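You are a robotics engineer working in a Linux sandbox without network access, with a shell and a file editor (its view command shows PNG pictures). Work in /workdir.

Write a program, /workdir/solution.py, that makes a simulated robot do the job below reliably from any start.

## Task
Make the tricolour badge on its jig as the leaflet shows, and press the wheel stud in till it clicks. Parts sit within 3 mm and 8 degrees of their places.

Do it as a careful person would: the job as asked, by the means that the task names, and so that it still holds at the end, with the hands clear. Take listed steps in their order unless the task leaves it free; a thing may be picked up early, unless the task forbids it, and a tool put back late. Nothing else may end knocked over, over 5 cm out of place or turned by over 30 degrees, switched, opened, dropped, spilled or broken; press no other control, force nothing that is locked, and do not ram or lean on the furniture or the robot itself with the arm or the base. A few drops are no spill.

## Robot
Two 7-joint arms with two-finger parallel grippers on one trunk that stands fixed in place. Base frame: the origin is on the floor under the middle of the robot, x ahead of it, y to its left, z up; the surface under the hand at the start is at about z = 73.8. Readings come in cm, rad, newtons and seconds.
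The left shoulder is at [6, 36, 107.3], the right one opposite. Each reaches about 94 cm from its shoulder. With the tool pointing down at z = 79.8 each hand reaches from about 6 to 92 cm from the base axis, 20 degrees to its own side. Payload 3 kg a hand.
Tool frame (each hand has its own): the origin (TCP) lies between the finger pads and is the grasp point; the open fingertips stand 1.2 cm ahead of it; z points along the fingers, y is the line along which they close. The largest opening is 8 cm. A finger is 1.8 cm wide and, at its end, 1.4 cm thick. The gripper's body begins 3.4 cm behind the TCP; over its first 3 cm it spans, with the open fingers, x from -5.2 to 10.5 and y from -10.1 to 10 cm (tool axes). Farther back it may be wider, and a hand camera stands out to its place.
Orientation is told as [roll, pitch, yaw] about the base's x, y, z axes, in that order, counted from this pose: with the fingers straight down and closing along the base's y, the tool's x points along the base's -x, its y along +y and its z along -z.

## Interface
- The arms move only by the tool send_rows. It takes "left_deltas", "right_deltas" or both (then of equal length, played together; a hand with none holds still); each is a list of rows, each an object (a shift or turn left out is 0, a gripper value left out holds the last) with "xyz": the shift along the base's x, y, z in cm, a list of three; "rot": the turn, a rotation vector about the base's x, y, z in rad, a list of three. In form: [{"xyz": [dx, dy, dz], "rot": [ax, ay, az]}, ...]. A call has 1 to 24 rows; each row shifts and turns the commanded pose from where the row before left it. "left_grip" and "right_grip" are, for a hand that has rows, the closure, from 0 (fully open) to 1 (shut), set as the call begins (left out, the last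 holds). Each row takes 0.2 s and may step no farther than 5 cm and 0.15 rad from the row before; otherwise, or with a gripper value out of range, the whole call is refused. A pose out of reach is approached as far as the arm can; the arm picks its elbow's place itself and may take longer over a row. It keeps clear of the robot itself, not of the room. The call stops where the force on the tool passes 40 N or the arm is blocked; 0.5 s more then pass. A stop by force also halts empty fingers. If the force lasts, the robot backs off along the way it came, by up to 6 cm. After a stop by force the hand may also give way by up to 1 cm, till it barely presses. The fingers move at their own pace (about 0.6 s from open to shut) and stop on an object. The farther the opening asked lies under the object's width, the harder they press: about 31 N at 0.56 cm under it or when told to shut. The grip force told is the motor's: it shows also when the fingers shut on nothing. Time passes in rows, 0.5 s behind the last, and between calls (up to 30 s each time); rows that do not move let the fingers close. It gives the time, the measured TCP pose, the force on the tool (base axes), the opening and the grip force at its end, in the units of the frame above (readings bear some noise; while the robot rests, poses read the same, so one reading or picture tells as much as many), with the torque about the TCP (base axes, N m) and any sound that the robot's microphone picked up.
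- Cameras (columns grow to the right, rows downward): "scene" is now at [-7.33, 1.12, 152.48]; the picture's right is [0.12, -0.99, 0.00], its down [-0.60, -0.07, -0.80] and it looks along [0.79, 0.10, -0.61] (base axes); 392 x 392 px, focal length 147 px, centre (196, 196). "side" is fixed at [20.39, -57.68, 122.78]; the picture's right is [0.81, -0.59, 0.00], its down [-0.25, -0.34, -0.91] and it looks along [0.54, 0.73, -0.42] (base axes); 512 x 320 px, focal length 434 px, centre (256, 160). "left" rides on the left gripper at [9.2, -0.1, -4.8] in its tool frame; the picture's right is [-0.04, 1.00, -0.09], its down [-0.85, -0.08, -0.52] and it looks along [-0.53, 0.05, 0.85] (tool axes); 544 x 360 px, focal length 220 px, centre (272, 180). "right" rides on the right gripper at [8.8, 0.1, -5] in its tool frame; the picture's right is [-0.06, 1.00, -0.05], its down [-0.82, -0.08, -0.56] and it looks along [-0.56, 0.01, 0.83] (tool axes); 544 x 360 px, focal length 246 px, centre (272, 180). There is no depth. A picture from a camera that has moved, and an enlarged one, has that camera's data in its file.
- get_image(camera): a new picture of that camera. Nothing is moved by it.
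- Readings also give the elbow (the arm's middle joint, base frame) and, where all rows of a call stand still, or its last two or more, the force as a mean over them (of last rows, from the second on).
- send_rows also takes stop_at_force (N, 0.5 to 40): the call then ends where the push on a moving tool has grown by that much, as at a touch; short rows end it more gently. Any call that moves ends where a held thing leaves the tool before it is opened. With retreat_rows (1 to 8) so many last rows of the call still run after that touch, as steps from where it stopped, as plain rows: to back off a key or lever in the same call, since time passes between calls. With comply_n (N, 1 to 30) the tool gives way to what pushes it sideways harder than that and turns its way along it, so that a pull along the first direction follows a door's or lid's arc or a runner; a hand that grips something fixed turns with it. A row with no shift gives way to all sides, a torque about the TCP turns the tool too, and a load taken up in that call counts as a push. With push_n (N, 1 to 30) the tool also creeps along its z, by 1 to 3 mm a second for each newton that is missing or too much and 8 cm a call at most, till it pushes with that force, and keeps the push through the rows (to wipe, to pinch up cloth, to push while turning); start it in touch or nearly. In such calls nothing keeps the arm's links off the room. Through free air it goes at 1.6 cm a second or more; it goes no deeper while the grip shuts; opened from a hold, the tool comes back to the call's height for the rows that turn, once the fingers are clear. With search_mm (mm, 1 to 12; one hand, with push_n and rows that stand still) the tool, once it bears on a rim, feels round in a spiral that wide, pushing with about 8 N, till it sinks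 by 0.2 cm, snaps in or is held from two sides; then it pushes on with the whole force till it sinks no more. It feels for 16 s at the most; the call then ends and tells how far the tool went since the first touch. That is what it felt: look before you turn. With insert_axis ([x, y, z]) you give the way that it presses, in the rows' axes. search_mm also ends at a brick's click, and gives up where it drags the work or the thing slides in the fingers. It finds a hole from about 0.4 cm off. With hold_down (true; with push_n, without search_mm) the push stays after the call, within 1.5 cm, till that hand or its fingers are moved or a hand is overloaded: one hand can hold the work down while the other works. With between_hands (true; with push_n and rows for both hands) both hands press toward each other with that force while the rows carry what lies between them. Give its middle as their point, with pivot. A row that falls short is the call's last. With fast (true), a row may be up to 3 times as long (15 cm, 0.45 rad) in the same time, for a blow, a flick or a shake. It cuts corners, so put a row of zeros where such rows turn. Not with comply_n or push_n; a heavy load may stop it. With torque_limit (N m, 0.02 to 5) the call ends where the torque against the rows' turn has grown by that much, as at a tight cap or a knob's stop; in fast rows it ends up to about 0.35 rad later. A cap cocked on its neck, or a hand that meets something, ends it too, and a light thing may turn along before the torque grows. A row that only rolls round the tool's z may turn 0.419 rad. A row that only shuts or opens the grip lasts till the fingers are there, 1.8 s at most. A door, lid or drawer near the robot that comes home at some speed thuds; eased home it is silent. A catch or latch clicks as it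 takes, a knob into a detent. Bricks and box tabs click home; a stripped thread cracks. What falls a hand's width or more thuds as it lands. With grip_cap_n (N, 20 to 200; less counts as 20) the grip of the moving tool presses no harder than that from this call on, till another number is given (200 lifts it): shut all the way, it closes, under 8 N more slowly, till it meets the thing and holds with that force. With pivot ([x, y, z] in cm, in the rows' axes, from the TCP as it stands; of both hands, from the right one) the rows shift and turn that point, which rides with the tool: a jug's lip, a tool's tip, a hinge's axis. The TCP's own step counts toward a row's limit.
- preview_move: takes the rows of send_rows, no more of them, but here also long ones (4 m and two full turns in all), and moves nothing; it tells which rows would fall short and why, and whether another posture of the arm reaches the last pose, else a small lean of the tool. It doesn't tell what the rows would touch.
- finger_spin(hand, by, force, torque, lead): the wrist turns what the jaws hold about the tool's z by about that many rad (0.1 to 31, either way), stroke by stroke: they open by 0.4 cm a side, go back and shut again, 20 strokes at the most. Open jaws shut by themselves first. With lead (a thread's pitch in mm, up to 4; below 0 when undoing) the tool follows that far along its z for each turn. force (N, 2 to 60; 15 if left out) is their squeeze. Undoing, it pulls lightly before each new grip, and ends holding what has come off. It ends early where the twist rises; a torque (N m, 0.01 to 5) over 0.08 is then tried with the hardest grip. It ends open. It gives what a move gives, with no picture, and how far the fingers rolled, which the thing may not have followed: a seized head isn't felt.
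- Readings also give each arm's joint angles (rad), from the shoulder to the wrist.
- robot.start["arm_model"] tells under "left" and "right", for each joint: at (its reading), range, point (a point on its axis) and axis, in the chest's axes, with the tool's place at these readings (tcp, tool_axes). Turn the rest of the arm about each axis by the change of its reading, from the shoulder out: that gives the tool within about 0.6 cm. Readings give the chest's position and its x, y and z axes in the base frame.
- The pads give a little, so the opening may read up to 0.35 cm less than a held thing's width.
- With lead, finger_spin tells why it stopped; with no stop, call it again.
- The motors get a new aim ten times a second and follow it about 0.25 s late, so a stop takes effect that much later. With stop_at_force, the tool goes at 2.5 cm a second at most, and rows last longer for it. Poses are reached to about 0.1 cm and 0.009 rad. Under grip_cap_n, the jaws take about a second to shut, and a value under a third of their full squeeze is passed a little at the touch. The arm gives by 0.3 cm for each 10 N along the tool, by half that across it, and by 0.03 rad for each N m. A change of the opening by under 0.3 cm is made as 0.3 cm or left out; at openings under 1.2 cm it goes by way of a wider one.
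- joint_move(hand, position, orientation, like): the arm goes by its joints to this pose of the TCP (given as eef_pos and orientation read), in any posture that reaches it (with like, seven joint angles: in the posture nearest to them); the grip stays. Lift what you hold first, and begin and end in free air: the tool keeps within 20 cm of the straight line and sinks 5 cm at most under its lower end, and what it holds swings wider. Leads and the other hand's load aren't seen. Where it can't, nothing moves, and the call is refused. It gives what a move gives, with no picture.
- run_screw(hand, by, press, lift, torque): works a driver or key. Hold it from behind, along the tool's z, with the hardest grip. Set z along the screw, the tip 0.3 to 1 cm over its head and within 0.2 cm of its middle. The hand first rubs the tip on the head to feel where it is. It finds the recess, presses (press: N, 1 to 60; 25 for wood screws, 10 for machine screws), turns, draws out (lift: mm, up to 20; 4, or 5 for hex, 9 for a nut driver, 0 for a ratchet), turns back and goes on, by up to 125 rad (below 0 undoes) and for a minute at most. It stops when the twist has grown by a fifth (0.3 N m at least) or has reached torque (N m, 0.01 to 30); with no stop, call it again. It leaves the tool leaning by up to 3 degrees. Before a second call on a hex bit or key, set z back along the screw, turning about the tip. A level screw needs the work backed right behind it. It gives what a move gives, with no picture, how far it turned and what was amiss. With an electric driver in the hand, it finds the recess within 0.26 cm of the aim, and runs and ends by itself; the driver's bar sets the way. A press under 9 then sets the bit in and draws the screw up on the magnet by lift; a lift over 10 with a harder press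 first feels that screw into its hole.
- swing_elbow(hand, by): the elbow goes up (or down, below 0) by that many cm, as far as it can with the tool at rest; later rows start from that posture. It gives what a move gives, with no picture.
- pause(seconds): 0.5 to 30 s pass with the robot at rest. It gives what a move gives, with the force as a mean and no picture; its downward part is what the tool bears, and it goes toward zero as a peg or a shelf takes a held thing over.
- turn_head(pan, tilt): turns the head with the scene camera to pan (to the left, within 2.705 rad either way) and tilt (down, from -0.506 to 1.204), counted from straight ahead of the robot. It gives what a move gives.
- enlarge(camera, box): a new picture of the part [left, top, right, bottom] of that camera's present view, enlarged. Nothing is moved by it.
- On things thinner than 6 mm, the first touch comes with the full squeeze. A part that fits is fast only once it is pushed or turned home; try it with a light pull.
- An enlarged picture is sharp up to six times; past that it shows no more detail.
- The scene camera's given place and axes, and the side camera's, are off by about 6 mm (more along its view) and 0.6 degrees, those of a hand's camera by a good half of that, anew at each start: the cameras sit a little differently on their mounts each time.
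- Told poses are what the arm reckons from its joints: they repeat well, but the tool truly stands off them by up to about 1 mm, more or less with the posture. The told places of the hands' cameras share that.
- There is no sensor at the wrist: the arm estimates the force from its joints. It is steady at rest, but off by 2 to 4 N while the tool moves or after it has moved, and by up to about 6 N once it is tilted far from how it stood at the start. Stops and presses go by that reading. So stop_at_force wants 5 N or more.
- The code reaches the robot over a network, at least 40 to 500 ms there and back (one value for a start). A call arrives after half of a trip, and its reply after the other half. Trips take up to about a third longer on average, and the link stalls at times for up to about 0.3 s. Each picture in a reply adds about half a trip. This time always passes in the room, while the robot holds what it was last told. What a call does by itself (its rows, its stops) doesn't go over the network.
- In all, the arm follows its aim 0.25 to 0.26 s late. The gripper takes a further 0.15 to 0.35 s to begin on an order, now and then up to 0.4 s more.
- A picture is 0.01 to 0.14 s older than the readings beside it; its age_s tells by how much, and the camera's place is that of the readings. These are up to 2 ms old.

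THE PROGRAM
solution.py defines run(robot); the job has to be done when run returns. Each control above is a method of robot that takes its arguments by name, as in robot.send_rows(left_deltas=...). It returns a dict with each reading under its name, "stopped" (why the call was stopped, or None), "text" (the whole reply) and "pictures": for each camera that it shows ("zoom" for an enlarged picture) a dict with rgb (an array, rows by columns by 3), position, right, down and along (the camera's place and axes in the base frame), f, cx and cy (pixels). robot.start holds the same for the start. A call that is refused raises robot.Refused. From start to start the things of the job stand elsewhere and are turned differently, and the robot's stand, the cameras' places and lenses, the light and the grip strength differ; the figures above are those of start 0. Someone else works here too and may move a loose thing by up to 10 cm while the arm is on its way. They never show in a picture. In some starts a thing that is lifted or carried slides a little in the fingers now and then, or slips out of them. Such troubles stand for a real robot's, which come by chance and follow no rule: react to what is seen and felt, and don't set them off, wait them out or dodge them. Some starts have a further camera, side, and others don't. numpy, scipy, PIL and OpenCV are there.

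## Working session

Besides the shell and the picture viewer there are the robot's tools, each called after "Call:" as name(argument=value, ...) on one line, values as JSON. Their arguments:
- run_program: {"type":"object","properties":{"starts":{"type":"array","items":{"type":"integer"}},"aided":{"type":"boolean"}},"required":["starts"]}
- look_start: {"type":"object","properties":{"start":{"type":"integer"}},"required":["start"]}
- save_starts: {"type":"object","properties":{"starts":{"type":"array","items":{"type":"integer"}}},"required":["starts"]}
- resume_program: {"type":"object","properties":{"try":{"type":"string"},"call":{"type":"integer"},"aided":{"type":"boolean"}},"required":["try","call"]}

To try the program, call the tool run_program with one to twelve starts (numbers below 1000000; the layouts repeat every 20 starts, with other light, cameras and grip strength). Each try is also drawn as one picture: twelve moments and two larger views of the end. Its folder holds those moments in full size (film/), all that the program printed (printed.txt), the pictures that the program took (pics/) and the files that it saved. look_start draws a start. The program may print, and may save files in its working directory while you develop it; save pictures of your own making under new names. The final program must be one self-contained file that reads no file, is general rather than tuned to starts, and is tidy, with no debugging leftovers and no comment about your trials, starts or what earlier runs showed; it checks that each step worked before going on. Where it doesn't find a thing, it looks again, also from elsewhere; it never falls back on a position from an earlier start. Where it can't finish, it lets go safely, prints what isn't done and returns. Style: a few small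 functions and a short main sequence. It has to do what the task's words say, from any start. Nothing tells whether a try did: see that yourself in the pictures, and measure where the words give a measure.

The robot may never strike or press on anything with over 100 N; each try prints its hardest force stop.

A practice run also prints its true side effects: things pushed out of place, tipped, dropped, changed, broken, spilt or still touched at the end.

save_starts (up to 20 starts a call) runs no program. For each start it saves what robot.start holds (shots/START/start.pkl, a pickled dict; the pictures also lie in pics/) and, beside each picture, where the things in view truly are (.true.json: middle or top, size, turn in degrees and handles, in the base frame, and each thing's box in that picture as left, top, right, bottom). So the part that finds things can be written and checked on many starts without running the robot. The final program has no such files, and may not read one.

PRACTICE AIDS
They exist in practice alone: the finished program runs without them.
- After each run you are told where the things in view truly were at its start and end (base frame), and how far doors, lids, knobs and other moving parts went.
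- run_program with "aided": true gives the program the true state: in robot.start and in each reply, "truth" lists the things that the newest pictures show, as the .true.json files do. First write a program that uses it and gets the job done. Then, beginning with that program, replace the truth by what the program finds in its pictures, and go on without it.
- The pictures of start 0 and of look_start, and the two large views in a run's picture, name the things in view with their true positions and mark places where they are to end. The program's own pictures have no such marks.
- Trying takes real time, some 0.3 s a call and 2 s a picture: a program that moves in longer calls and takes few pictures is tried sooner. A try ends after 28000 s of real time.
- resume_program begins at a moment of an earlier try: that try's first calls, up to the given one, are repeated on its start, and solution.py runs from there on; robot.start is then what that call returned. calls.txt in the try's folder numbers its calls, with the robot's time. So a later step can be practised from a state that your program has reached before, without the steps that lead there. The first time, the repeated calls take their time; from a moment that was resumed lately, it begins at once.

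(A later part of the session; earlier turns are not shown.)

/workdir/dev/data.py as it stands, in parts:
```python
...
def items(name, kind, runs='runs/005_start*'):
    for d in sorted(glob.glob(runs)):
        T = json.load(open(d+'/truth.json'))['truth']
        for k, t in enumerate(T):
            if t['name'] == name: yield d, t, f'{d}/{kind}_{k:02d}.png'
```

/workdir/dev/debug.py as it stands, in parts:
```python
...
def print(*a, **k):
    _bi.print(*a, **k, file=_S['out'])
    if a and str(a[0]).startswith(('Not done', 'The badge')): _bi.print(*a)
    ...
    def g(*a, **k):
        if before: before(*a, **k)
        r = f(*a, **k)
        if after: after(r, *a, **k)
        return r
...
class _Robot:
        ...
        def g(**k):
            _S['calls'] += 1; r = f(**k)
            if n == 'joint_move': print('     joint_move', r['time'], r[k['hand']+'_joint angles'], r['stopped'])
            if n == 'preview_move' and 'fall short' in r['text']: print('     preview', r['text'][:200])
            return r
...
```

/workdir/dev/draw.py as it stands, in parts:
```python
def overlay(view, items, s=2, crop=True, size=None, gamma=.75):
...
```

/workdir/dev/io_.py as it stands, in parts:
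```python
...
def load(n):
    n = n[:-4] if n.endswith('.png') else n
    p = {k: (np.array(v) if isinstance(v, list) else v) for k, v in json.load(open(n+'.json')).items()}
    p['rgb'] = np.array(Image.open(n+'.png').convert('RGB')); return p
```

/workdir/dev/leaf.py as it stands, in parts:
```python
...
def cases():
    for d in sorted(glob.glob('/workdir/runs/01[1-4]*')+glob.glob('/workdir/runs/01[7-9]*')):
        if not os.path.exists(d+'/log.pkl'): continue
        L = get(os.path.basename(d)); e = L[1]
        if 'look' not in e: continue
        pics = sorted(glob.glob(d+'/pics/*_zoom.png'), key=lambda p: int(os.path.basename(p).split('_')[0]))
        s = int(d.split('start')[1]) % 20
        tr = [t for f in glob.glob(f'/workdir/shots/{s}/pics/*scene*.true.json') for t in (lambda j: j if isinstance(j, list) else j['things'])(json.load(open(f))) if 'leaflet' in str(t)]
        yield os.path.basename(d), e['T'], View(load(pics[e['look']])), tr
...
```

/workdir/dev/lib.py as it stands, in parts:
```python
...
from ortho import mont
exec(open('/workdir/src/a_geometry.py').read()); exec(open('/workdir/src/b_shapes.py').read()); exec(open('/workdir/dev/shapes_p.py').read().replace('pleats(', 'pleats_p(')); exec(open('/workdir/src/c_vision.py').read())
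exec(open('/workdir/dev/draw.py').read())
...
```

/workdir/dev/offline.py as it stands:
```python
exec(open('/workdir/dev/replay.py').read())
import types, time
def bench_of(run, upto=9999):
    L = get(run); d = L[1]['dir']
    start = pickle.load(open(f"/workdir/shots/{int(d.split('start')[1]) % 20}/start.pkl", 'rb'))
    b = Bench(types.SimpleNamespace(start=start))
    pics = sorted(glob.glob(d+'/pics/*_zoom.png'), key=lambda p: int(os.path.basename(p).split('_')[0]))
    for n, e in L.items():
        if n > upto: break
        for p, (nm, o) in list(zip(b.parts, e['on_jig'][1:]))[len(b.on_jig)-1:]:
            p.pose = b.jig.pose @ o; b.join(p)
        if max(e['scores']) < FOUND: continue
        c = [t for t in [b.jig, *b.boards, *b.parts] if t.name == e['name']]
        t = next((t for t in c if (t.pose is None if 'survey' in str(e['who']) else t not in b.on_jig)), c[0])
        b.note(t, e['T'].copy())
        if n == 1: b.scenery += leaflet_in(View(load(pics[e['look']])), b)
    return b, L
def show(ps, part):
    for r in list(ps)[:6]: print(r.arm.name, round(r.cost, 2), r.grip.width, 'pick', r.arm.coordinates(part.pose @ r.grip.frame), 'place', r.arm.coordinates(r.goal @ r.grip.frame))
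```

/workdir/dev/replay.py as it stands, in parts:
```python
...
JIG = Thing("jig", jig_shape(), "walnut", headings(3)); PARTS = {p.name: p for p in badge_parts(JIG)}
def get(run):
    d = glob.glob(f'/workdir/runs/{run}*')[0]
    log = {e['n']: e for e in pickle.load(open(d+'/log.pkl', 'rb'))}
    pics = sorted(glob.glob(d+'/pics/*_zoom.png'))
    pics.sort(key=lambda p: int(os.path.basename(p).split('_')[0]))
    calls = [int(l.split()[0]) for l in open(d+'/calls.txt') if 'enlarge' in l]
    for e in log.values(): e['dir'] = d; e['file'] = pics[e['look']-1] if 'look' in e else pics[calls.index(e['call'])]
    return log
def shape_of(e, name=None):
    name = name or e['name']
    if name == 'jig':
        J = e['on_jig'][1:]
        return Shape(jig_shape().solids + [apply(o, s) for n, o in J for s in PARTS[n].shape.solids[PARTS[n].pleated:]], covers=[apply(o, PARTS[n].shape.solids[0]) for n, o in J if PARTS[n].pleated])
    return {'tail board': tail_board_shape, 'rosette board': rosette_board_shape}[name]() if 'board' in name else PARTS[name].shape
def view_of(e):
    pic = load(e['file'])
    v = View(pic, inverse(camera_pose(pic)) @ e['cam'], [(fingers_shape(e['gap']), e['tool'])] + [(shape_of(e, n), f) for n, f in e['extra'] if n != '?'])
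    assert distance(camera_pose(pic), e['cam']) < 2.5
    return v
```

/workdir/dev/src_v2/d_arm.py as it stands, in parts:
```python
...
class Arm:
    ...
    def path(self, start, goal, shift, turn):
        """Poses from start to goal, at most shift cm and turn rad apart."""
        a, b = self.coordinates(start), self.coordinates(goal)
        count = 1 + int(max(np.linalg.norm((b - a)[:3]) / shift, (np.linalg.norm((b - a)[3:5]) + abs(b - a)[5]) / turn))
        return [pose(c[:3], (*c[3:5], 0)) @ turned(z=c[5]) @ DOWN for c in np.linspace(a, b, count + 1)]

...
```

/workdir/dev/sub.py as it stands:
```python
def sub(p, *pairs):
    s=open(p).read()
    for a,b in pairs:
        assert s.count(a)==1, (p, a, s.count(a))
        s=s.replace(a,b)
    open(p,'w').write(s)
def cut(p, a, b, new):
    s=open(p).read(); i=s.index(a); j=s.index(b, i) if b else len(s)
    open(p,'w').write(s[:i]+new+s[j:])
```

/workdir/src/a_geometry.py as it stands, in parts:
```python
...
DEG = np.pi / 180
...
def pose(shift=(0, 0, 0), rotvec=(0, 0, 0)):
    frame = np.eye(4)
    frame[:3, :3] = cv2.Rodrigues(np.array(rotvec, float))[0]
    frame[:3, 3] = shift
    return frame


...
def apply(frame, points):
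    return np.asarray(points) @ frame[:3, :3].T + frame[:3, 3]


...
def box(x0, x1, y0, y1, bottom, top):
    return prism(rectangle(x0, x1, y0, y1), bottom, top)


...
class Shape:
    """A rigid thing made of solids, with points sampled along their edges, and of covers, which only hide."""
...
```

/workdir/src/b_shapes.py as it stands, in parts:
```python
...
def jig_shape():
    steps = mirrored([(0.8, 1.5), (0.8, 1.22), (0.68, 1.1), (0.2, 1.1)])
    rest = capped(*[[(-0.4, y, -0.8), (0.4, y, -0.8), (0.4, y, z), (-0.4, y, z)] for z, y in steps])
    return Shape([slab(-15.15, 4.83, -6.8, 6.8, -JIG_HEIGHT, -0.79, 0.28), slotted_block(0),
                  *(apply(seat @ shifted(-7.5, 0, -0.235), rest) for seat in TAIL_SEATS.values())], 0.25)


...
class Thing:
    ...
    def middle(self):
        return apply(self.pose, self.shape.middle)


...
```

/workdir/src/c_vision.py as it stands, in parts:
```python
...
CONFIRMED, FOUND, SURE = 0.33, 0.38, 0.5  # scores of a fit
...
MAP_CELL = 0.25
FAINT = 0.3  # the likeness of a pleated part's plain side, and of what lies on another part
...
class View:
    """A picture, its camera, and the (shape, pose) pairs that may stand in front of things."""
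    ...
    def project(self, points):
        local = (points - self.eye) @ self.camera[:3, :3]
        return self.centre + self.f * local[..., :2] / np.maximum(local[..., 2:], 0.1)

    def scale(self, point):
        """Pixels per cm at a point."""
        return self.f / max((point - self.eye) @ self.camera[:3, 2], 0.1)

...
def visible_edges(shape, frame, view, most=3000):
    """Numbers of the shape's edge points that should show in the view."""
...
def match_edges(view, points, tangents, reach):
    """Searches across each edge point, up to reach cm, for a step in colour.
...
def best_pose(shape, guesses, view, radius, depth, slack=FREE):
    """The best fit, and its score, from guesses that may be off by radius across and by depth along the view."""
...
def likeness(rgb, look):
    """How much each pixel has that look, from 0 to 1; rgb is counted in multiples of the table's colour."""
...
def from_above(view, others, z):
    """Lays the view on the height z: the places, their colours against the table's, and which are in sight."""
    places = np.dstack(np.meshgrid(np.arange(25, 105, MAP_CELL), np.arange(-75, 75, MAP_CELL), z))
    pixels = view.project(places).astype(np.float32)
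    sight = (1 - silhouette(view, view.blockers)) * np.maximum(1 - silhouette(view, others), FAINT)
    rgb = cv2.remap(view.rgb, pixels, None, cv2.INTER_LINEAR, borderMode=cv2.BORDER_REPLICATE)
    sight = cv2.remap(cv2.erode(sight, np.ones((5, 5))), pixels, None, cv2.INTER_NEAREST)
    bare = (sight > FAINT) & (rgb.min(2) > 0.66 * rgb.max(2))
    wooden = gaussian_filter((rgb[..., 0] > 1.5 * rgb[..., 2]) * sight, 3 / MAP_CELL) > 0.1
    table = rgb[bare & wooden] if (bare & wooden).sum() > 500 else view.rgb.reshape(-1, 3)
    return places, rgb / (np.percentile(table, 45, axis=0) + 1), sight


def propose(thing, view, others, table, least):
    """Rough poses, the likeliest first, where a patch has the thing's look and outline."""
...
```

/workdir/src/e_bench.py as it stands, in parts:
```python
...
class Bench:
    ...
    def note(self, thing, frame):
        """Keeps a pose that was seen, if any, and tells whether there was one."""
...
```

View /tmp/m.png

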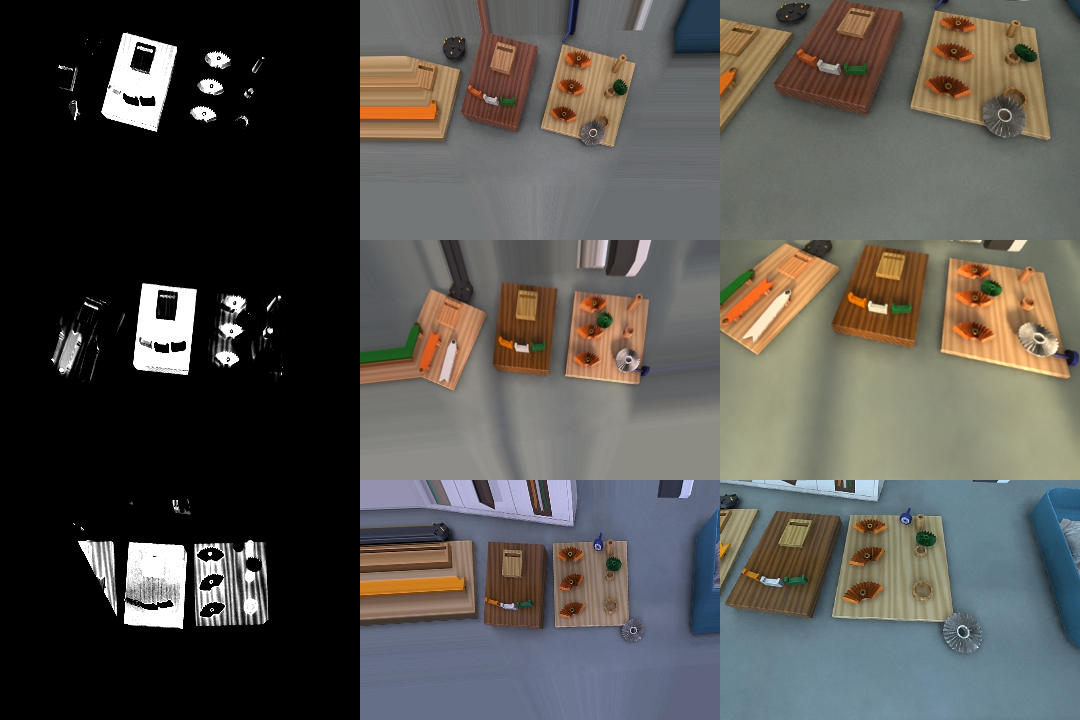

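```bash
cd /workdir && cat > /tmp/t.py <<'E'
exec(open('/workdir/dev/offline.py').read())
for run in ('014_start28','017_start28','017_start35'):
    L=get(run); e=L[1]
    pics = sorted(glob.glob(e['dir']+'/pics/*_zoom.png'), key=lambda p: int(os.path.basename(p).split('_')[0]))
    v=View(load(pics[e['look']-2])); print(e['look'], JIG.shape.radius, JIG.shape.middle)
    f=lambda g:(apply(g,JIG.shape.middle), round(np.arctan2(g[1,0],g[0,0])/DEG))
    print(run,[f(L[k]['guess']) for k in (1,2,3)]); print([f(g) for g in propose(JIG,v,[],73.8,.1)])
E
python /tmp/t.py; head -6 runs/014_start28/log.txt | cut -c1-150; sed -n '/^def propose/,/^$/p;/^def silhouette/,/^$/p' src/c_vision.py
```

```text
4 12.227387548041486 [-5.16  0.   -1.36]
014_start28 [(array([70.5 , 11.75, 75.8 ]), 75), (array([ 75.48, -13.34,  73.19]), 165), (array([ 81.92, -40.36,  75.39]), 165)]
[(array([73. , 10.5, 75.8]), 165), (array([77.75, -2.5 , 75.8 ]), 90), (array([ 75.75, -15.5 ,  75.8 ]), 75), (array([59.75, 14.  , 75.8 ]), 165), (array([85.5 ,  7.75, 75.8 ]), 60), (array([65.25, -6.  , 75.8 ]), 0)]
4 12.227387548041486 [-5.16  0.   -1.36]
017_start28 [(array([70.5, 11.5, 75.8]), 75), (array([83. ,  8.5, 75.8]), 165), (array([74. , -7.5, 75.8]), 165)]
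[(array([73. , 10.5, 75.8]), 165), (array([77.75, -2.5 , 75.8 ]), 90), (array([59.75, 14.  , 75.8 ]), 165), (array([ 75.5 , -15.25,  75.8 ]), 75), (array([85.5 ,  7.75, 75.8 ]), 60), (array([65.25, -6.  , 75.8 ]), 0)]
4 12.227387548041486 [-5.16  0.   -1.36]
017_start35 [(array([68.25,  6.25, 75.8 ]), 90), (array([80.5,  2.5, 75.8]), 165), (array([ 71.75, -12.  ,  75.8 ]), 0)]
[(array([71.  ,  3.75, 75.8 ]), 0), (array([76.25, -8.  , 75.8 ]), 90), (array([57.75,  4.5 , 75.8 ]), 0), (array([70.5 , 25.25, 75.8 ]), 0), (array([ 67.5, -17.5,  75.8]), 90), (array([83.75,  4.5 , 75.8 ]), 75)]
     [1] t=0.9 left 1 rows {'grip_cap_n': 20, 'left_grip': 0.0} -> [ 47.76  21.11 103.05] F [0.0, 0.1, 0.0] gap 8.0  
calibrated left 0.43 [ 0.43  0.05 -0.32]
     [4] t=4.1 right 1 rows {'grip_cap_n': 20, 'right_grip': 0.0} -> [ 52.61 -19.15 101.19] F [1.4, -1.7, -0.5] gap 8.0  
calibrated right 0.45 [-0.37  0.3  -0.68]
  #001 find/spot jig: [0.15 0.62] [78.44  8.71 78.4 ] tilt 0.0 yaw -15.3 d [ 6.61 -8.02  1.24]
leaflet ['[89.5  14.78 74.9 ] tilt 0.0 yaw -2.0']
def silhouette(view, standing):
    """The pixels that the (shape, pose) pairs cover, as ones."""
    canvas = np.zeros(view.rgb.shape[:2], np.float32)
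    for shape, frame in standing:
        paint(canvas, view.project(apply(frame, shape.triangles)), np.ones(len(shape.triangles)))
    return canvas

def propose(thing, view, others, table, least):
    """Rough poses, the likeliest first, where a patch has the thing's look and outline."""
    places, rgb, sight = from_above(view, others, table + thing.level)
    like, scores = likeness(rgb, thing.look) * sight, []
    half = int((thing.shape.radius + 1.5) / MAP_CELL)
    outlines = [turn @ pose(-thing.shape.middle) for turn in thing.outlines]
    for outline in outlines:
        corners = apply(outline, thing.shape.triangles)[..., :2] / MAP_CELL + half
        inside = paint(np.zeros((2 * half + 1,) * 2, np.float32), corners, np.ones(len(corners)))
        around = cv2.dilate(inside, np.ones((9, 9))) - inside
        scores.append(cv2.filter2D(like, -1, inside / inside.sum() - around / around.sum(), borderType=cv2.BORDER_CONSTANT))
    best, which = np.max(scores, 0), np.argmax(scores, 0)
    while best.max() > least:
        column, row = cv2.minMaxLoc(best)[3]
        yield pose(places[row, column]) @ outlines[which[row, column]]
        cv2.circle(best, (column, row), half - 3, 0, -1)
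```

```bash
cd /workdir && cat >> dev/offline.py <<'E'
def wide_of(e, back=2):
    pics = sorted(glob.glob(e['dir']+'/pics/*_zoom.png'), key=lambda p: int(os.path.basename(p).split('_')[0]))
    return view_of(dict(e, file=pics[e['look']-back], extra=[]))
E
cat > /tmp/t.py <<'E'
exec(open('/workdir/dev/offline.py').read())
rows=[]
for run in ('017_start28','017_start35'):
    L=get(run); e=L[1]; v=wide_of(e)
    places,rgb,sight=from_above(v,[],75.8)
    like=likeness(rgb,'walnut')*sight; sl=(slice(120,480),slice(40,280))
    im=np.vstack([np.clip(rgb[sl]*100*sight[sl][...,None],0,255), np.dstack([like[sl]*255]*3)]).astype('u1').transpose(1,0,2)[::-1,::-1]
    rows.append(np.hstack([im, cv2.resize(view_of(e).rgb.astype('u1'),(360,240))[::-1,::-1]]))
    f=lambda g:(apply(g,JIG.shape.middle), round(np.arctan2(g[1,0],g[0,0])/DEG))
    print([f(g) for g in propose(JIG,v,[],73.8,.1)])
cv2.imwrite('/tmp/m.png',np.vstack(rows)[...,::-1])
E
python /tmp/t.py
```

```text
[(array([70.5, 11.5, 75.8]), 75), (array([83. ,  8.5, 75.8]), 165), (array([74. , -7.5, 75.8]), 165)]
[(array([68.25,  6.25, 75.8 ]), 90), (array([80.5,  2.5, 75.8]), 165), (array([ 72. , -12. ,  75.8]), 0), (array([70.5 , 25.75, 75.8 ]), 0), (array([61.  , -4.75, 75.8 ]), 90)]
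```

View /tmp/m.png

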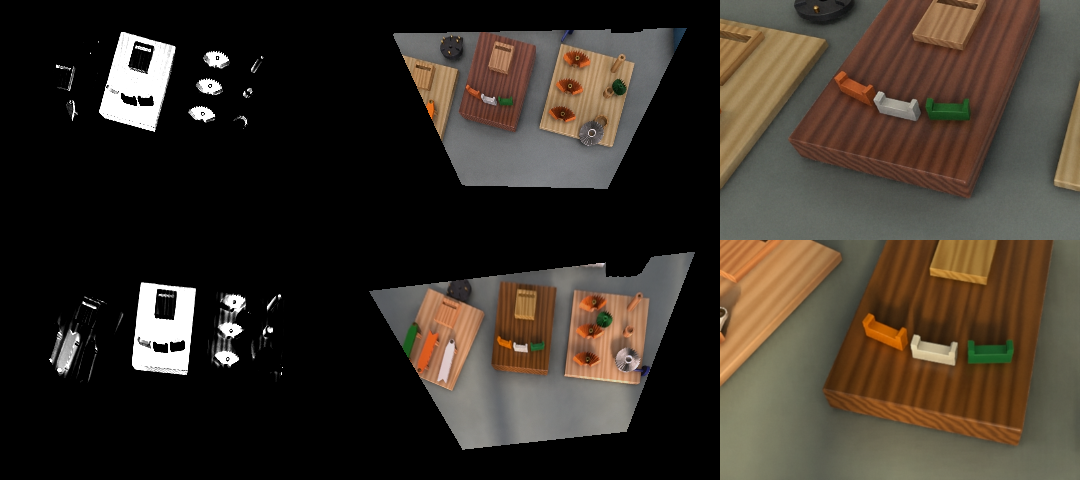

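```bash
cd /workdir && cat > dev/prop.py <<'E'
exec(open('/workdir/dev/offline.py').read())
src=open('/workdir/src/c_vision.py').read(); src=src[src.index('def propose'):].replace('yield pose(places[row, column]) @ outlines[which[row, column]]','yield best.max(), pose(places[row, column]) @ outlines[which[row, column]]').replace('def propose','def propose2'); exec(src)
def test(run):
    b,L=bench_of(run,0); out=''; arm=None
    for n,e in L.items():
        if 'survey' not in str(e['who']) and e['name']!='jig' or n>1 and 'pick' in str(e['who']): break
        if n==1 or e['name']!='jig' and e['arm']!=arm:
            v=wide_of(e); arm=e['arm'] if n>1 else None
            if n>1:
                side=-19 if arm=='right' else 19
                v.blockers.append((Shape([box(-30, 40, *sorted((0.2 * side, -4 * side)), -2, -1.9)], 9), pose(b.jig.middle())))
        if max(e['scores'])<FOUND: continue
        t=next(t for t in [b.jig,*b.boards,*b.parts] if t.name==e['name'] and t.pose is None)
        others=[(o.shape,o.pose) for o in b.parts if o.pose is not None]
        ps=list(itertools.islice(propose2(t,v,others,b.table,.1),6)); m=apply(e['T'],t.shape.middle)
        d=[np.linalg.norm(v.project(apply(g,t.shape.middle))-v.project(m))/v.scale(m) for s,g in ps]
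        k=int(np.argmin(d)) if d else None
        out+=f" {t.name[:3]}"+(f"{ps[k][0]:.2f}".replace('0.','.')+(f'#{k}' if k and t.name!='fan' else '')+(f'({d[k]:.1f})' if d[k]>1.2 else '') if d else 'XX')
        b.note(t,e['T'].copy())
    print(run,out,flush=True)
from multiprocessing import Pool
runs={d.split('start')[1]:os.path.basename(d) for d in sorted(glob.glob('/workdir/runs/*')) if os.path.exists(d+'/log.pkl') and os.path.basename(d)>sys.argv[1]}
Pool(2).map(test,list(runs.values()),1)
E
python dev/prop.py 011; python - <<'E'
exec(open('dev/sub.py').read())
sub('src/c_vision.py',('''    bare = (sight > FAINT) & (rgb.min(2) > 0.66 * rgb.max(2))
''','''    rgb /= np.median(view.rgb, (0, 1)) + 1
    bare = (sight > FAINT) & (rgb.min(2) > 0.75 * rgb.max(2))
'''),('''    table = rgb[bare & wooden] if (bare & wooden).sum() > 500 else view.rgb.reshape(-1, 3)
    return places, rgb / (np.percentile(table, 45, axis=0) + 1), sight
''','''    return places, rgb / (np.percentile(rgb[bare & wooden], 45, axis=0) if (bare & wooden).sum() > 500 else 1), sight
'''),
('''    half = int((thing.shape.radius + 1.5) / MAP_CELL)
''','''    rim = int(max(thing.shape.radius / 4, 1) / MAP_CELL)
    half = int(thing.shape.radius / MAP_CELL) + rim + 1
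'''),('np.ones((9, 9))) - inside','np.ones((3, 3)), iterations=rim) - inside'),('half - 3, 0, -1)','half - rim + 2, 0, -1)'))
E
echo; python dev/prop.py 011
```

```text
011_start22  jig.63 ros.64 fan.81 fan.78 fan.77 lar.62 sma.81 whe.56 tai.78 bac.72 gre.69 whi.83 ora.69
011_start24  jig.43(1.9) ros.80 fan.77 fan.76 fan.74 lar.64 sma.84 whe.70 tai.63 bac.65 gre.77 whi.92 ora.69
012_start20  jig.51(1.2) ros.65 fan.78 fan.78 fan.77 lar.51 sma.85 whe.82 bac.56 gre.71 whi.68 ora.75
012_start21  jig.66 ros.66 ora.46 fan.73 fan.72 fan.69 lar.62 sma.77 whe.76 tai.53 bac.38 gre.77 whi.82
013_start25  jig.70 ros.79 fan.78 fan.76 fan.75 lar.67 sma.69 whe.63 tai.65 bac.62 gre.72 whi.82 ora.75
014_start26  jig.59(1.5) ros.73 fan.85 fan.84 fan.83 lar.64 sma.79 whe.73 tai.64 bac.69 gre.79 whi.65 ora.71
013_start27  jig.53 ros.61 fan.82 fan.79 fan.77 lar.74 sma.82 whe.60 tai.55 bac.46 gre.74 whi.79 ora.74
017_start28  jig.51(3.6) ros.76 fan.81 fan.81 fan.80 lar.75 sma.69 whe.72 tai.78 bac.61 gre.68 whi.88 ora.83
014_start29  jig.58 ros.74 fan.82 fan.80 fan.80 lar.72 sma.84 whe.72 tai.57 bac.42 gre.75 whi.80 ora.76
014_start30  jig.53 ros.71 fan.86 fan.86 fan.84 lar.66 sma.84 whe.67 tai.59 bac.46 gre.73 whi.76 ora.71
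017_start31  jig.52 fan.36 fan.40 fan.53 lar.59 sma.70 whe.65 tai.73 bac.58 gre.69#1 whi.82 ora.62
014_start32  jig.71 ros.72 fan.90 fan.89 fan.88 lar.80 sma.87 whe.70 tai.71 bac.46 gre.75 whi.79 ora.83
017_start33  jig.64 ros.76 fan.85 fan.85 fan.81 lar.64 sma.85 whe.73 tai.57 bac.67 gre.71 whi.73 ora.81
017_start34  jig.73 ros.76 fan.82 fan.79 fan.80 lar.58 sma.66 whe.51 tai.65 bac.62 gre.68 whi.75 ora.76
017_start35  jig.46(4.7) ros.53 fan.80 fan.79 fan.78 lar.84 sma.80 whe.57 tai.49 bac.61 gre.78 whi.88 ora.77
017_start36  jig.55 ros.71 fan.76 fan.75 fan.75 lar.72 sma.84 whe.72 tai.54 bac.67 gre.69 whi.83 ora.86

011_start22  jig.74 ros.73 fan.80 fan.78 fan.77 lar.62 sma.81 whe.56 tai.75 bac.71 gre.69 whi.84 ora.71
011_start24  jig.54 ros.77 fan.77 fan.76 fan.73 lar.63 sma.85 whe.70 tai.68 bac.63 gre.77 whi.92 ora.70
012_start20  jig.57 ros.69 fan.79 fan.79 fan.77 lar.50 sma.85 whe.82 bac.46 gre.72 whi.69 ora.77
012_start21  jig.78 ros.74 ora.49 fan.73 fan.72 fan.69 lar.62 sma.77 whe.76 tai.66 bac.37 gre.77 whi.82
013_start25  jig.68 ros.73 fan.79 fan.77 fan.75 lar.66 sma.68 whe.63 tai.71 bac.61 gre.72 whi.83 ora.75
014_start26  jig.73 ros.58 fan.82 fan.78 fan.79 lar.61 sma.79 whe.73 tai.68 bac.68 gre.78 whi.74 ora.82
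013_start27  jig.52 ros.69 fan.82 fan.79 fan.77 lar.74 sma.81 whe.60 tai.64 bac.45 gre.74 whi.79 ora.77
017_start28  jig.69 ros.76 fan.81 fan.81 fan.80 lar.76 sma.69 whe.72 tai.79 bac.61 gre.69 whi.89 ora.84
014_start29  jig.71 ros.74 fan.83 fan.81 fan.80 lar.72 sma.84 whe.72 tai.65 bac.40 gre.75 whi.80 ora.78
014_start30  jig.59 ros.74 fan.86 fan.86 fan.84 lar.66 sma.84 whe.67 tai.68 bac.45 gre.73 whi.77 ora.73
017_start31  jig.64 fan.79 fan.81 fan.82 lar.65 sma.78 whe.59 tai.76 bac.58 gre.70#1 whi.82 ora.63
014_start32  jig.78 ros.72 fan.90 fan.89 fan.88 lar.81 sma.87 whe.70 tai.71 bac.45 gre.75 whi.79 ora.84
017_start33  jig.76 ros.74 fan.86 fan.85 fan.81 lar.68 sma.86 whe.72 tai.65 bac.67 gre.72 whi.74 ora.82
017_start34  jig.75 ros.74 fan.82 fan.79 fan.79 lar.57 sma.65 whe.53 tai.70 bac.61 gre.70 whi.76 ora.76
017_start35  jig.64 ros.63 fan.80 fan.79 fan.78 lar.84 sma.80 whe.57 tai.63 bac.58 gre.78 whi.86 ora.80
017_start36  jig.76 ros.72 fan.77 fan.76 fan.76 lar.77 sma.83 whe.69 tai.64 bac.65 gre.70 whi.83 ora.87
```

```bash
cd /workdir && cat > /tmp/t.py <<'E'
exec(open('/workdir/dev/offline.py').read())
from scipy.ndimage import gaussian_gradient_magnitude as ggm
runs={d.split('start')[1]:os.path.basename(d) for d in sorted(glob.glob('/workdir/runs/*')) if os.path.exists(d+'/log.pkl') and os.path.basename(d)>'011'}
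ims=[]
for r in runs.values():
    L=get(r); o=r
    for nm in ('fan','back'):
        e=next(e for e in L.values() if e['name']==nm); v=view_of(e); g=v.rgb.mean(2)
        a,b=ggm(g,.8),ggm(g,2.5); noise=np.median(abs(cv2.Laplacian(g,-1)))
        o+=f" | {nm} {max(e['scores']):.2f} sharp {np.percentile(a,99.7)/np.percentile(b,99.7):.2f} med {np.median(g):.0f} noise {noise:.1f} {np.median(a):.2f} scale {v.scale(e['T'][:3,3]):.0f}"
        if nm=='fan' and r[-2:] in('34','35'): ims.append(v.rgb.astype('u1')); ims.append(overlay(v,[(PARTS[nm].shape,e['T'])],s=1,crop=False))
    print(o)
cv2.imwrite('/tmp/m.png',np.vstack([np.hstack([cv2.resize(i,(680,450)) for i in ims[k:k+2]]) for k in (0,2)])[...,::-1])
E
python /tmp/t.py
```

```text
011_start22 | fan 0.59 sharp 2.52 med 133 noise 1.7 1.01 scale 41 | back 0.59 sharp 2.42 med 125 noise 1.7 0.54 scale 31
011_start24 | fan 0.60 sharp 2.72 med 120 noise 2.3 1.02 scale 44 | back 0.54 sharp 2.23 med 102 noise 1.7 0.53 scale 39
012_start20 | fan 0.49 sharp 2.32 med 84 noise 3.3 1.10 scale 40 | back 0.56 sharp 2.43 med 87 noise 2.0 0.78 scale 36
012_start21 | fan 0.50 sharp 2.05 med 157 noise 3.3 1.33 scale 45 | back 0.56 sharp 2.12 med 118 noise 4.0 1.39 scale 31
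012_start23 | fan 0.54 sharp 2.07 med 94 noise 1.3 0.77 scale 51 | back 0.56 sharp 2.59 med 83 noise 1.3 0.68 scale 35
013_start25 | fan 0.49 sharp 1.92 med 118 noise 2.7 1.05 scale 46 | back 0.53 sharp 2.66 med 83 noise 2.0 0.75 scale 34
014_start26 | fan 0.53 sharp 2.97 med 108 noise 3.7 1.20 scale 40 | back 0.51 sharp 2.59 med 92 noise 1.7 0.57 scale 34
013_start27 | fan 0.58 sharp 2.44 med 107 noise 2.3 0.95 scale 41 | back 0.50 sharp 2.48 med 78 noise 4.0 1.17 scale 30
017_start28 | fan 0.52 sharp 2.58 med 117 noise 2.7 1.04 scale 40 | back 0.54 sharp 2.74 med 89 noise 3.7 1.09 scale 35
014_start29 | fan 0.53 sharp 2.72 med 108 noise 2.7 1.03 scale 36 | back 0.57 sharp 2.81 med 99 noise 2.0 0.86 scale 38
014_start30 | fan 0.52 sharp 3.03 med 97 noise 4.0 1.33 scale 39 | back 0.51 sharp 2.47 med 97 noise 2.3 0.78 scale 33
017_start31 | fan 0.56 sharp 3.20 med 120 noise 3.0 1.13 scale 45 | back 0.61 sharp 3.85 med 112 noise 2.3 0.81 scale 35
014_start32 | fan 0.50 sharp 2.83 med 90 noise 4.7 1.45 scale 38 | back 0.48 sharp 2.01 med 113 noise 3.7 1.16 scale 34
017_start33 | fan 0.52 sharp 2.50 med 95 noise 5.0 1.47 scale 46 | back 0.50 sharp 2.66 med 61 noise 2.0 0.56 scale 34
017_start34 | fan 0.40 sharp 2.17 med 89 noise 3.7 1.18 scale 43 | back 0.55 sharp 2.31 med 87 noise 3.3 1.13 scale 37
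017_start35 | fan 0.58 sharp 2.10 med 87 noise 2.3 1.06 scale 49 | back 0.49 sharp 2.34 med 109 noise 1.7 0.67 scale 32
017_start36 | fan 0.56 sharp 2.67 med 106 noise 2.0 0.82 scale 41 | back 0.58 sharp 2.56 med 103 noise 4.7 1.36 scale 39
```

View /tmp/m.png

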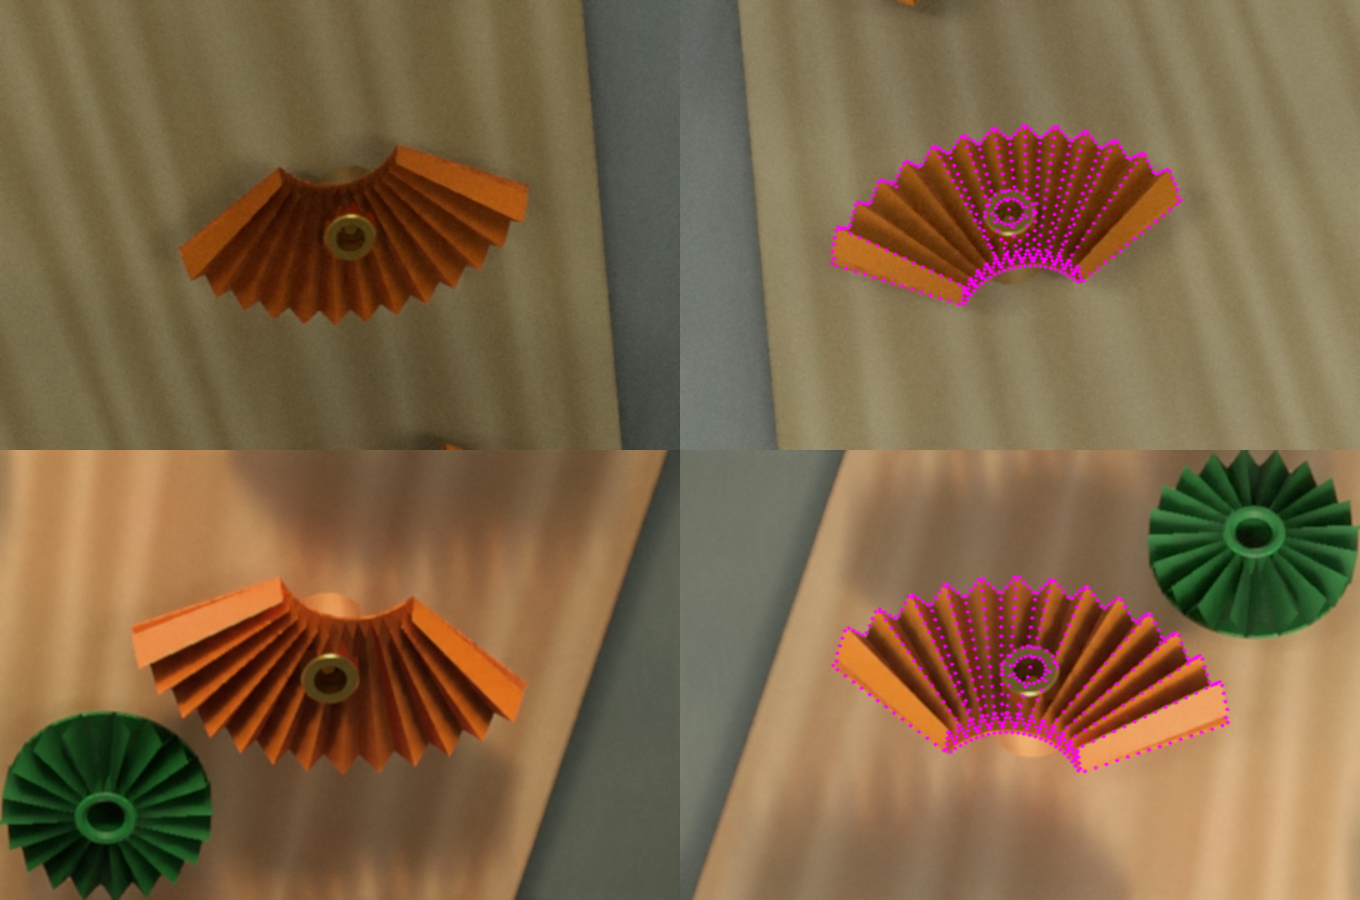

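```bash
cd /workdir && cat > dev/feat.py <<'E'
exec(open('/workdir/dev/offline.py').read())
def shape_now(e):
    if e['name']!='jig': return shape_of(e)
    J=e['on_jig'][1:]
    if not J: return JIG.shape
    return Shape(jig_shape().solids+[apply(o,s) for n,o in J if not PARTS[n].pleated for s in PARTS[n].shape.solids], covers=[apply(o,s) for n,o in J if PARTS[n].pleated for s in PARTS[n].shape.solids])
def feats(sh,T,v):
    idx=visible_edges(sh,T,v,700)
    if len(idx)<=10: return None
    P=apply(T,sh.points[idx]); found,across,w=match_edges(v,P,sh.tangents[idx]@T[:3,:3].T,0.04)
    pix=1/v.scale(P.mean(0)); err=((v.project(P)-found)*across).sum(1)*pix
    g=cv2.GaussianBlur(v.rgb,(0,0),1.2); at=lambda im: cv2.remap(im,found[None].astype('f4'),None,cv2.INTER_LINEAR)[0]
    gx,gy=at(cv2.Sobel(g,-1,1,0))/8,at(cv2.Sobel(g,-1,0,1))/8
    n=((gx*across[:,:1]+gy*across[:,1:])**2).sum(1); cos2=n/((gx**2+gy**2).sum(1)+1e-6)
    return dict(c=3*w/(1-w),err=err,pix=pix,across=across,cos2=cos2,lum=at(g).max(1),top=np.percentile(v.rgb,99))
def do(r):
    L=get(r); out=[]; rng=np.random.default_rng(1)
    for n,e in L.items():
        s=max(e['scores'])
        if n>230 or s>.5 and n>14 and rng.random()>.35: continue
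        v=view_of(e); sh=shape_now(e); out.append((r,n,e['name'],e['who'][-1],s,feats(sh,e['T'],v)))
        if s>.38 and e['name'] in PARTS and rng.random()<.6:
            other=PARTS[rng.choice([k for k in PARTS if k[-4:]!=e['name'][-4:] and k not in('green tail','orange tail')])]
            a=other.attitudes+other.tumbled[-1][::7]; a=[a[k] for k in rng.integers(0,len(a),150)]
            if n<14:
                T,s2=best_pose(other.shape,[pose(apply(e['T'],sh.middle))@x@pose(-other.shape.middle) for x in a],v,1.5,2)
                out.append((r,n,other.name,'FALSE',s2,feats(other.shape,T,v)))
    return out
from multiprocessing import Pool
runs={d.split('start')[1]:os.path.basename(d) for d in sorted(glob.glob('/workdir/runs/*')) if os.path.exists(d+'/log.pkl') and os.path.basename(d)>'011'}
pickle.dump(sum(Pool(2).map(do,list(runs.values()),1),[]),open('/tmp/feat.pkl','wb'))
E
time python dev/feat.py; cat > dev/feat2.py <<'E'
import pickle, numpy as np
from scipy.linalg import eigvalsh
D=[d for d in pickle.load(open('/tmp/feat.pkl','rb')) if d[5]]
def sc(f,w):
    s=w*np.exp(-(f['err']/max(.03,f['pix']))**2); a=f['across']
    return eigvalsh(a.T*s@a,a.T@a+4*np.eye(2))[0]
def W(f,k=3,gain=1,floor=1): c=np.maximum((f['c']+1)*gain-floor,0)*(f['c']>0); return c/(c+k)
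V={'now':lambda f:W(f),'k1.5':lambda f:W(f,1.5),'k1.5 dir4':lambda f:W(f,1.5)*f['cos2']**2,'k1 dir8':lambda f:W(f,1)*f['cos2']**4,'k.5 dir8':lambda f:W(f,.5)*f['cos2']**4,'k.5 dir16':lambda f:W(f,.5)*f['cos2']**8,'k.5 dir4':lambda f:W(f,.5)*f['cos2']**2,
 'gain':lambda f:W(f,3,220/f['top']),'weber':lambda f:W(f,3,np.sqrt(130/(f['lum']+10)))}
bad34=lambda d:d[0].endswith('34') and d[2]=='jig' and d[1]>41
T=[d for d in D if d[3]!='FALSE' and d[4]>.375 and not bad34(d)]; F=[d for d in D if d[3]=='FALSE' and d[4]<.5 or d[4]<.335 and d[3] in('spot','find','survey','pick') and not bad34(d)]
print(len(T),len(F))
for k,fn in V.items():
    t=np.array([sc(d[5],fn(d[5])) for d in T]); f=np.array([sc(d[5],fn(d[5])) for d in F])
    print(k,'true',np.percentile(t,[0,1,5,50]).round(2),'false',np.percentile(f,[50,90,97,100]).round(2),'ratio %.2f'%(np.percentile(t,1)/np.percentile(f,97)))
    if k in('now','k1 dir8'):
        print('   ',[(T[i][0][-2:],*T[i][1:3],round(float(t[i]),2)) for i in t.argsort()[:8]]); print('   ',[(F[i][0][-2:],*F[i][1:4],round(float(f[i]),2)) for i in f.argsort()[-8:]])
E
python dev/feat2.py
```

```text
1134 235
now true [0.12 0.33 0.39 0.51] false [0.16 0.29 0.32 0.34] ratio 1.03
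    [('21', 5, 'orange tail', 0.12), ('34', 9, 'tail board', 0.17), ('32', 12, 'tail board', 0.2), ('23', 6, 'orange tail', 0.21), ('31', 9, 'tail board', 0.22), ('25', 10, 'tail board', 0.24), ('24', 111, 'jig', 0.26), ('29', 2, 'rosette board', 0.26)]
    [('31', 8, 'rosette board', 'survey', 0.32), ('26', 216, 'small rosette', 'find', 0.32), ('26', 124, 'small rosette', 'find', 0.32), ('32', 3, 'white tail', 'spot', 0.33), ('27', 2, 'tail board', 'spot', 0.33), ('26', 229, 'small rosette', 'find', 0.34), ('26', 111, 'small rosette', 'find', 0.34), ('26', 203, 'small rosette', 'find', 0.34)]
k1.5 true [0.15 0.36 0.44 0.57] false [0.2  0.33 0.37 0.39] ratio 0.97
k1.5 dir4 true [0.1  0.3  0.37 0.49] false [0.12 0.22 0.26 0.31] ratio 1.12
k1 dir8 true [0.09 0.27 0.34 0.47] false [0.11 0.19 0.25 0.31] ratio 1.10
    [('21', 5, 'orange tail', 0.09), ('23', 6, 'orange tail', 0.13), ('34', 9, 'tail board', 0.15), ('24', 111, 'jig', 0.15), ('31', 9, 'tail board', 0.17), ('32', 12, 'tail board', 0.18), ('29', 2, 'rosette board', 0.19), ('24', 110, 'wheel stud', 0.22)]
    [('23', 2, 'tail board', 'spot', 0.25), ('21', 2, 'tail board', 'spot', 0.25), ('25', 2, 'tail board', 'spot', 0.27), ('27', 2, 'tail board', 'spot', 0.28), ('32', 3, 'white tail', 'spot', 0.28), ('36', 4, 'white tail', 'survey', 0.28), ('31', 8, 'rosette board', 'survey', 0.3), ('35', 5, 'jig', 'find', 0.31)]
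k.5 dir8 true [0.1  0.28 0.35 0.49] false [0.11 0.2  0.26 0.31] ratio 1.08
k.5 dir16 true [0.06 0.24 0.3  0.44] false [0.09 0.17 0.24 0.29] ratio 1.00
k.5 dir4 true [0.13 0.31 0.4  0.53] false [0.14 0.24 0.29 0.34] ratio 1.06
gain true [0.11 0.34 0.4  0.53] false [0.18 0.3  0.33 0.36] ratio 1.01
weber true [0.11 0.33 0.42 0.54] false [0.17 0.29 0.33 0.35] ratio 1.02
real	0m36.201s
user	1m5.029s
sys	0m1.389s
```

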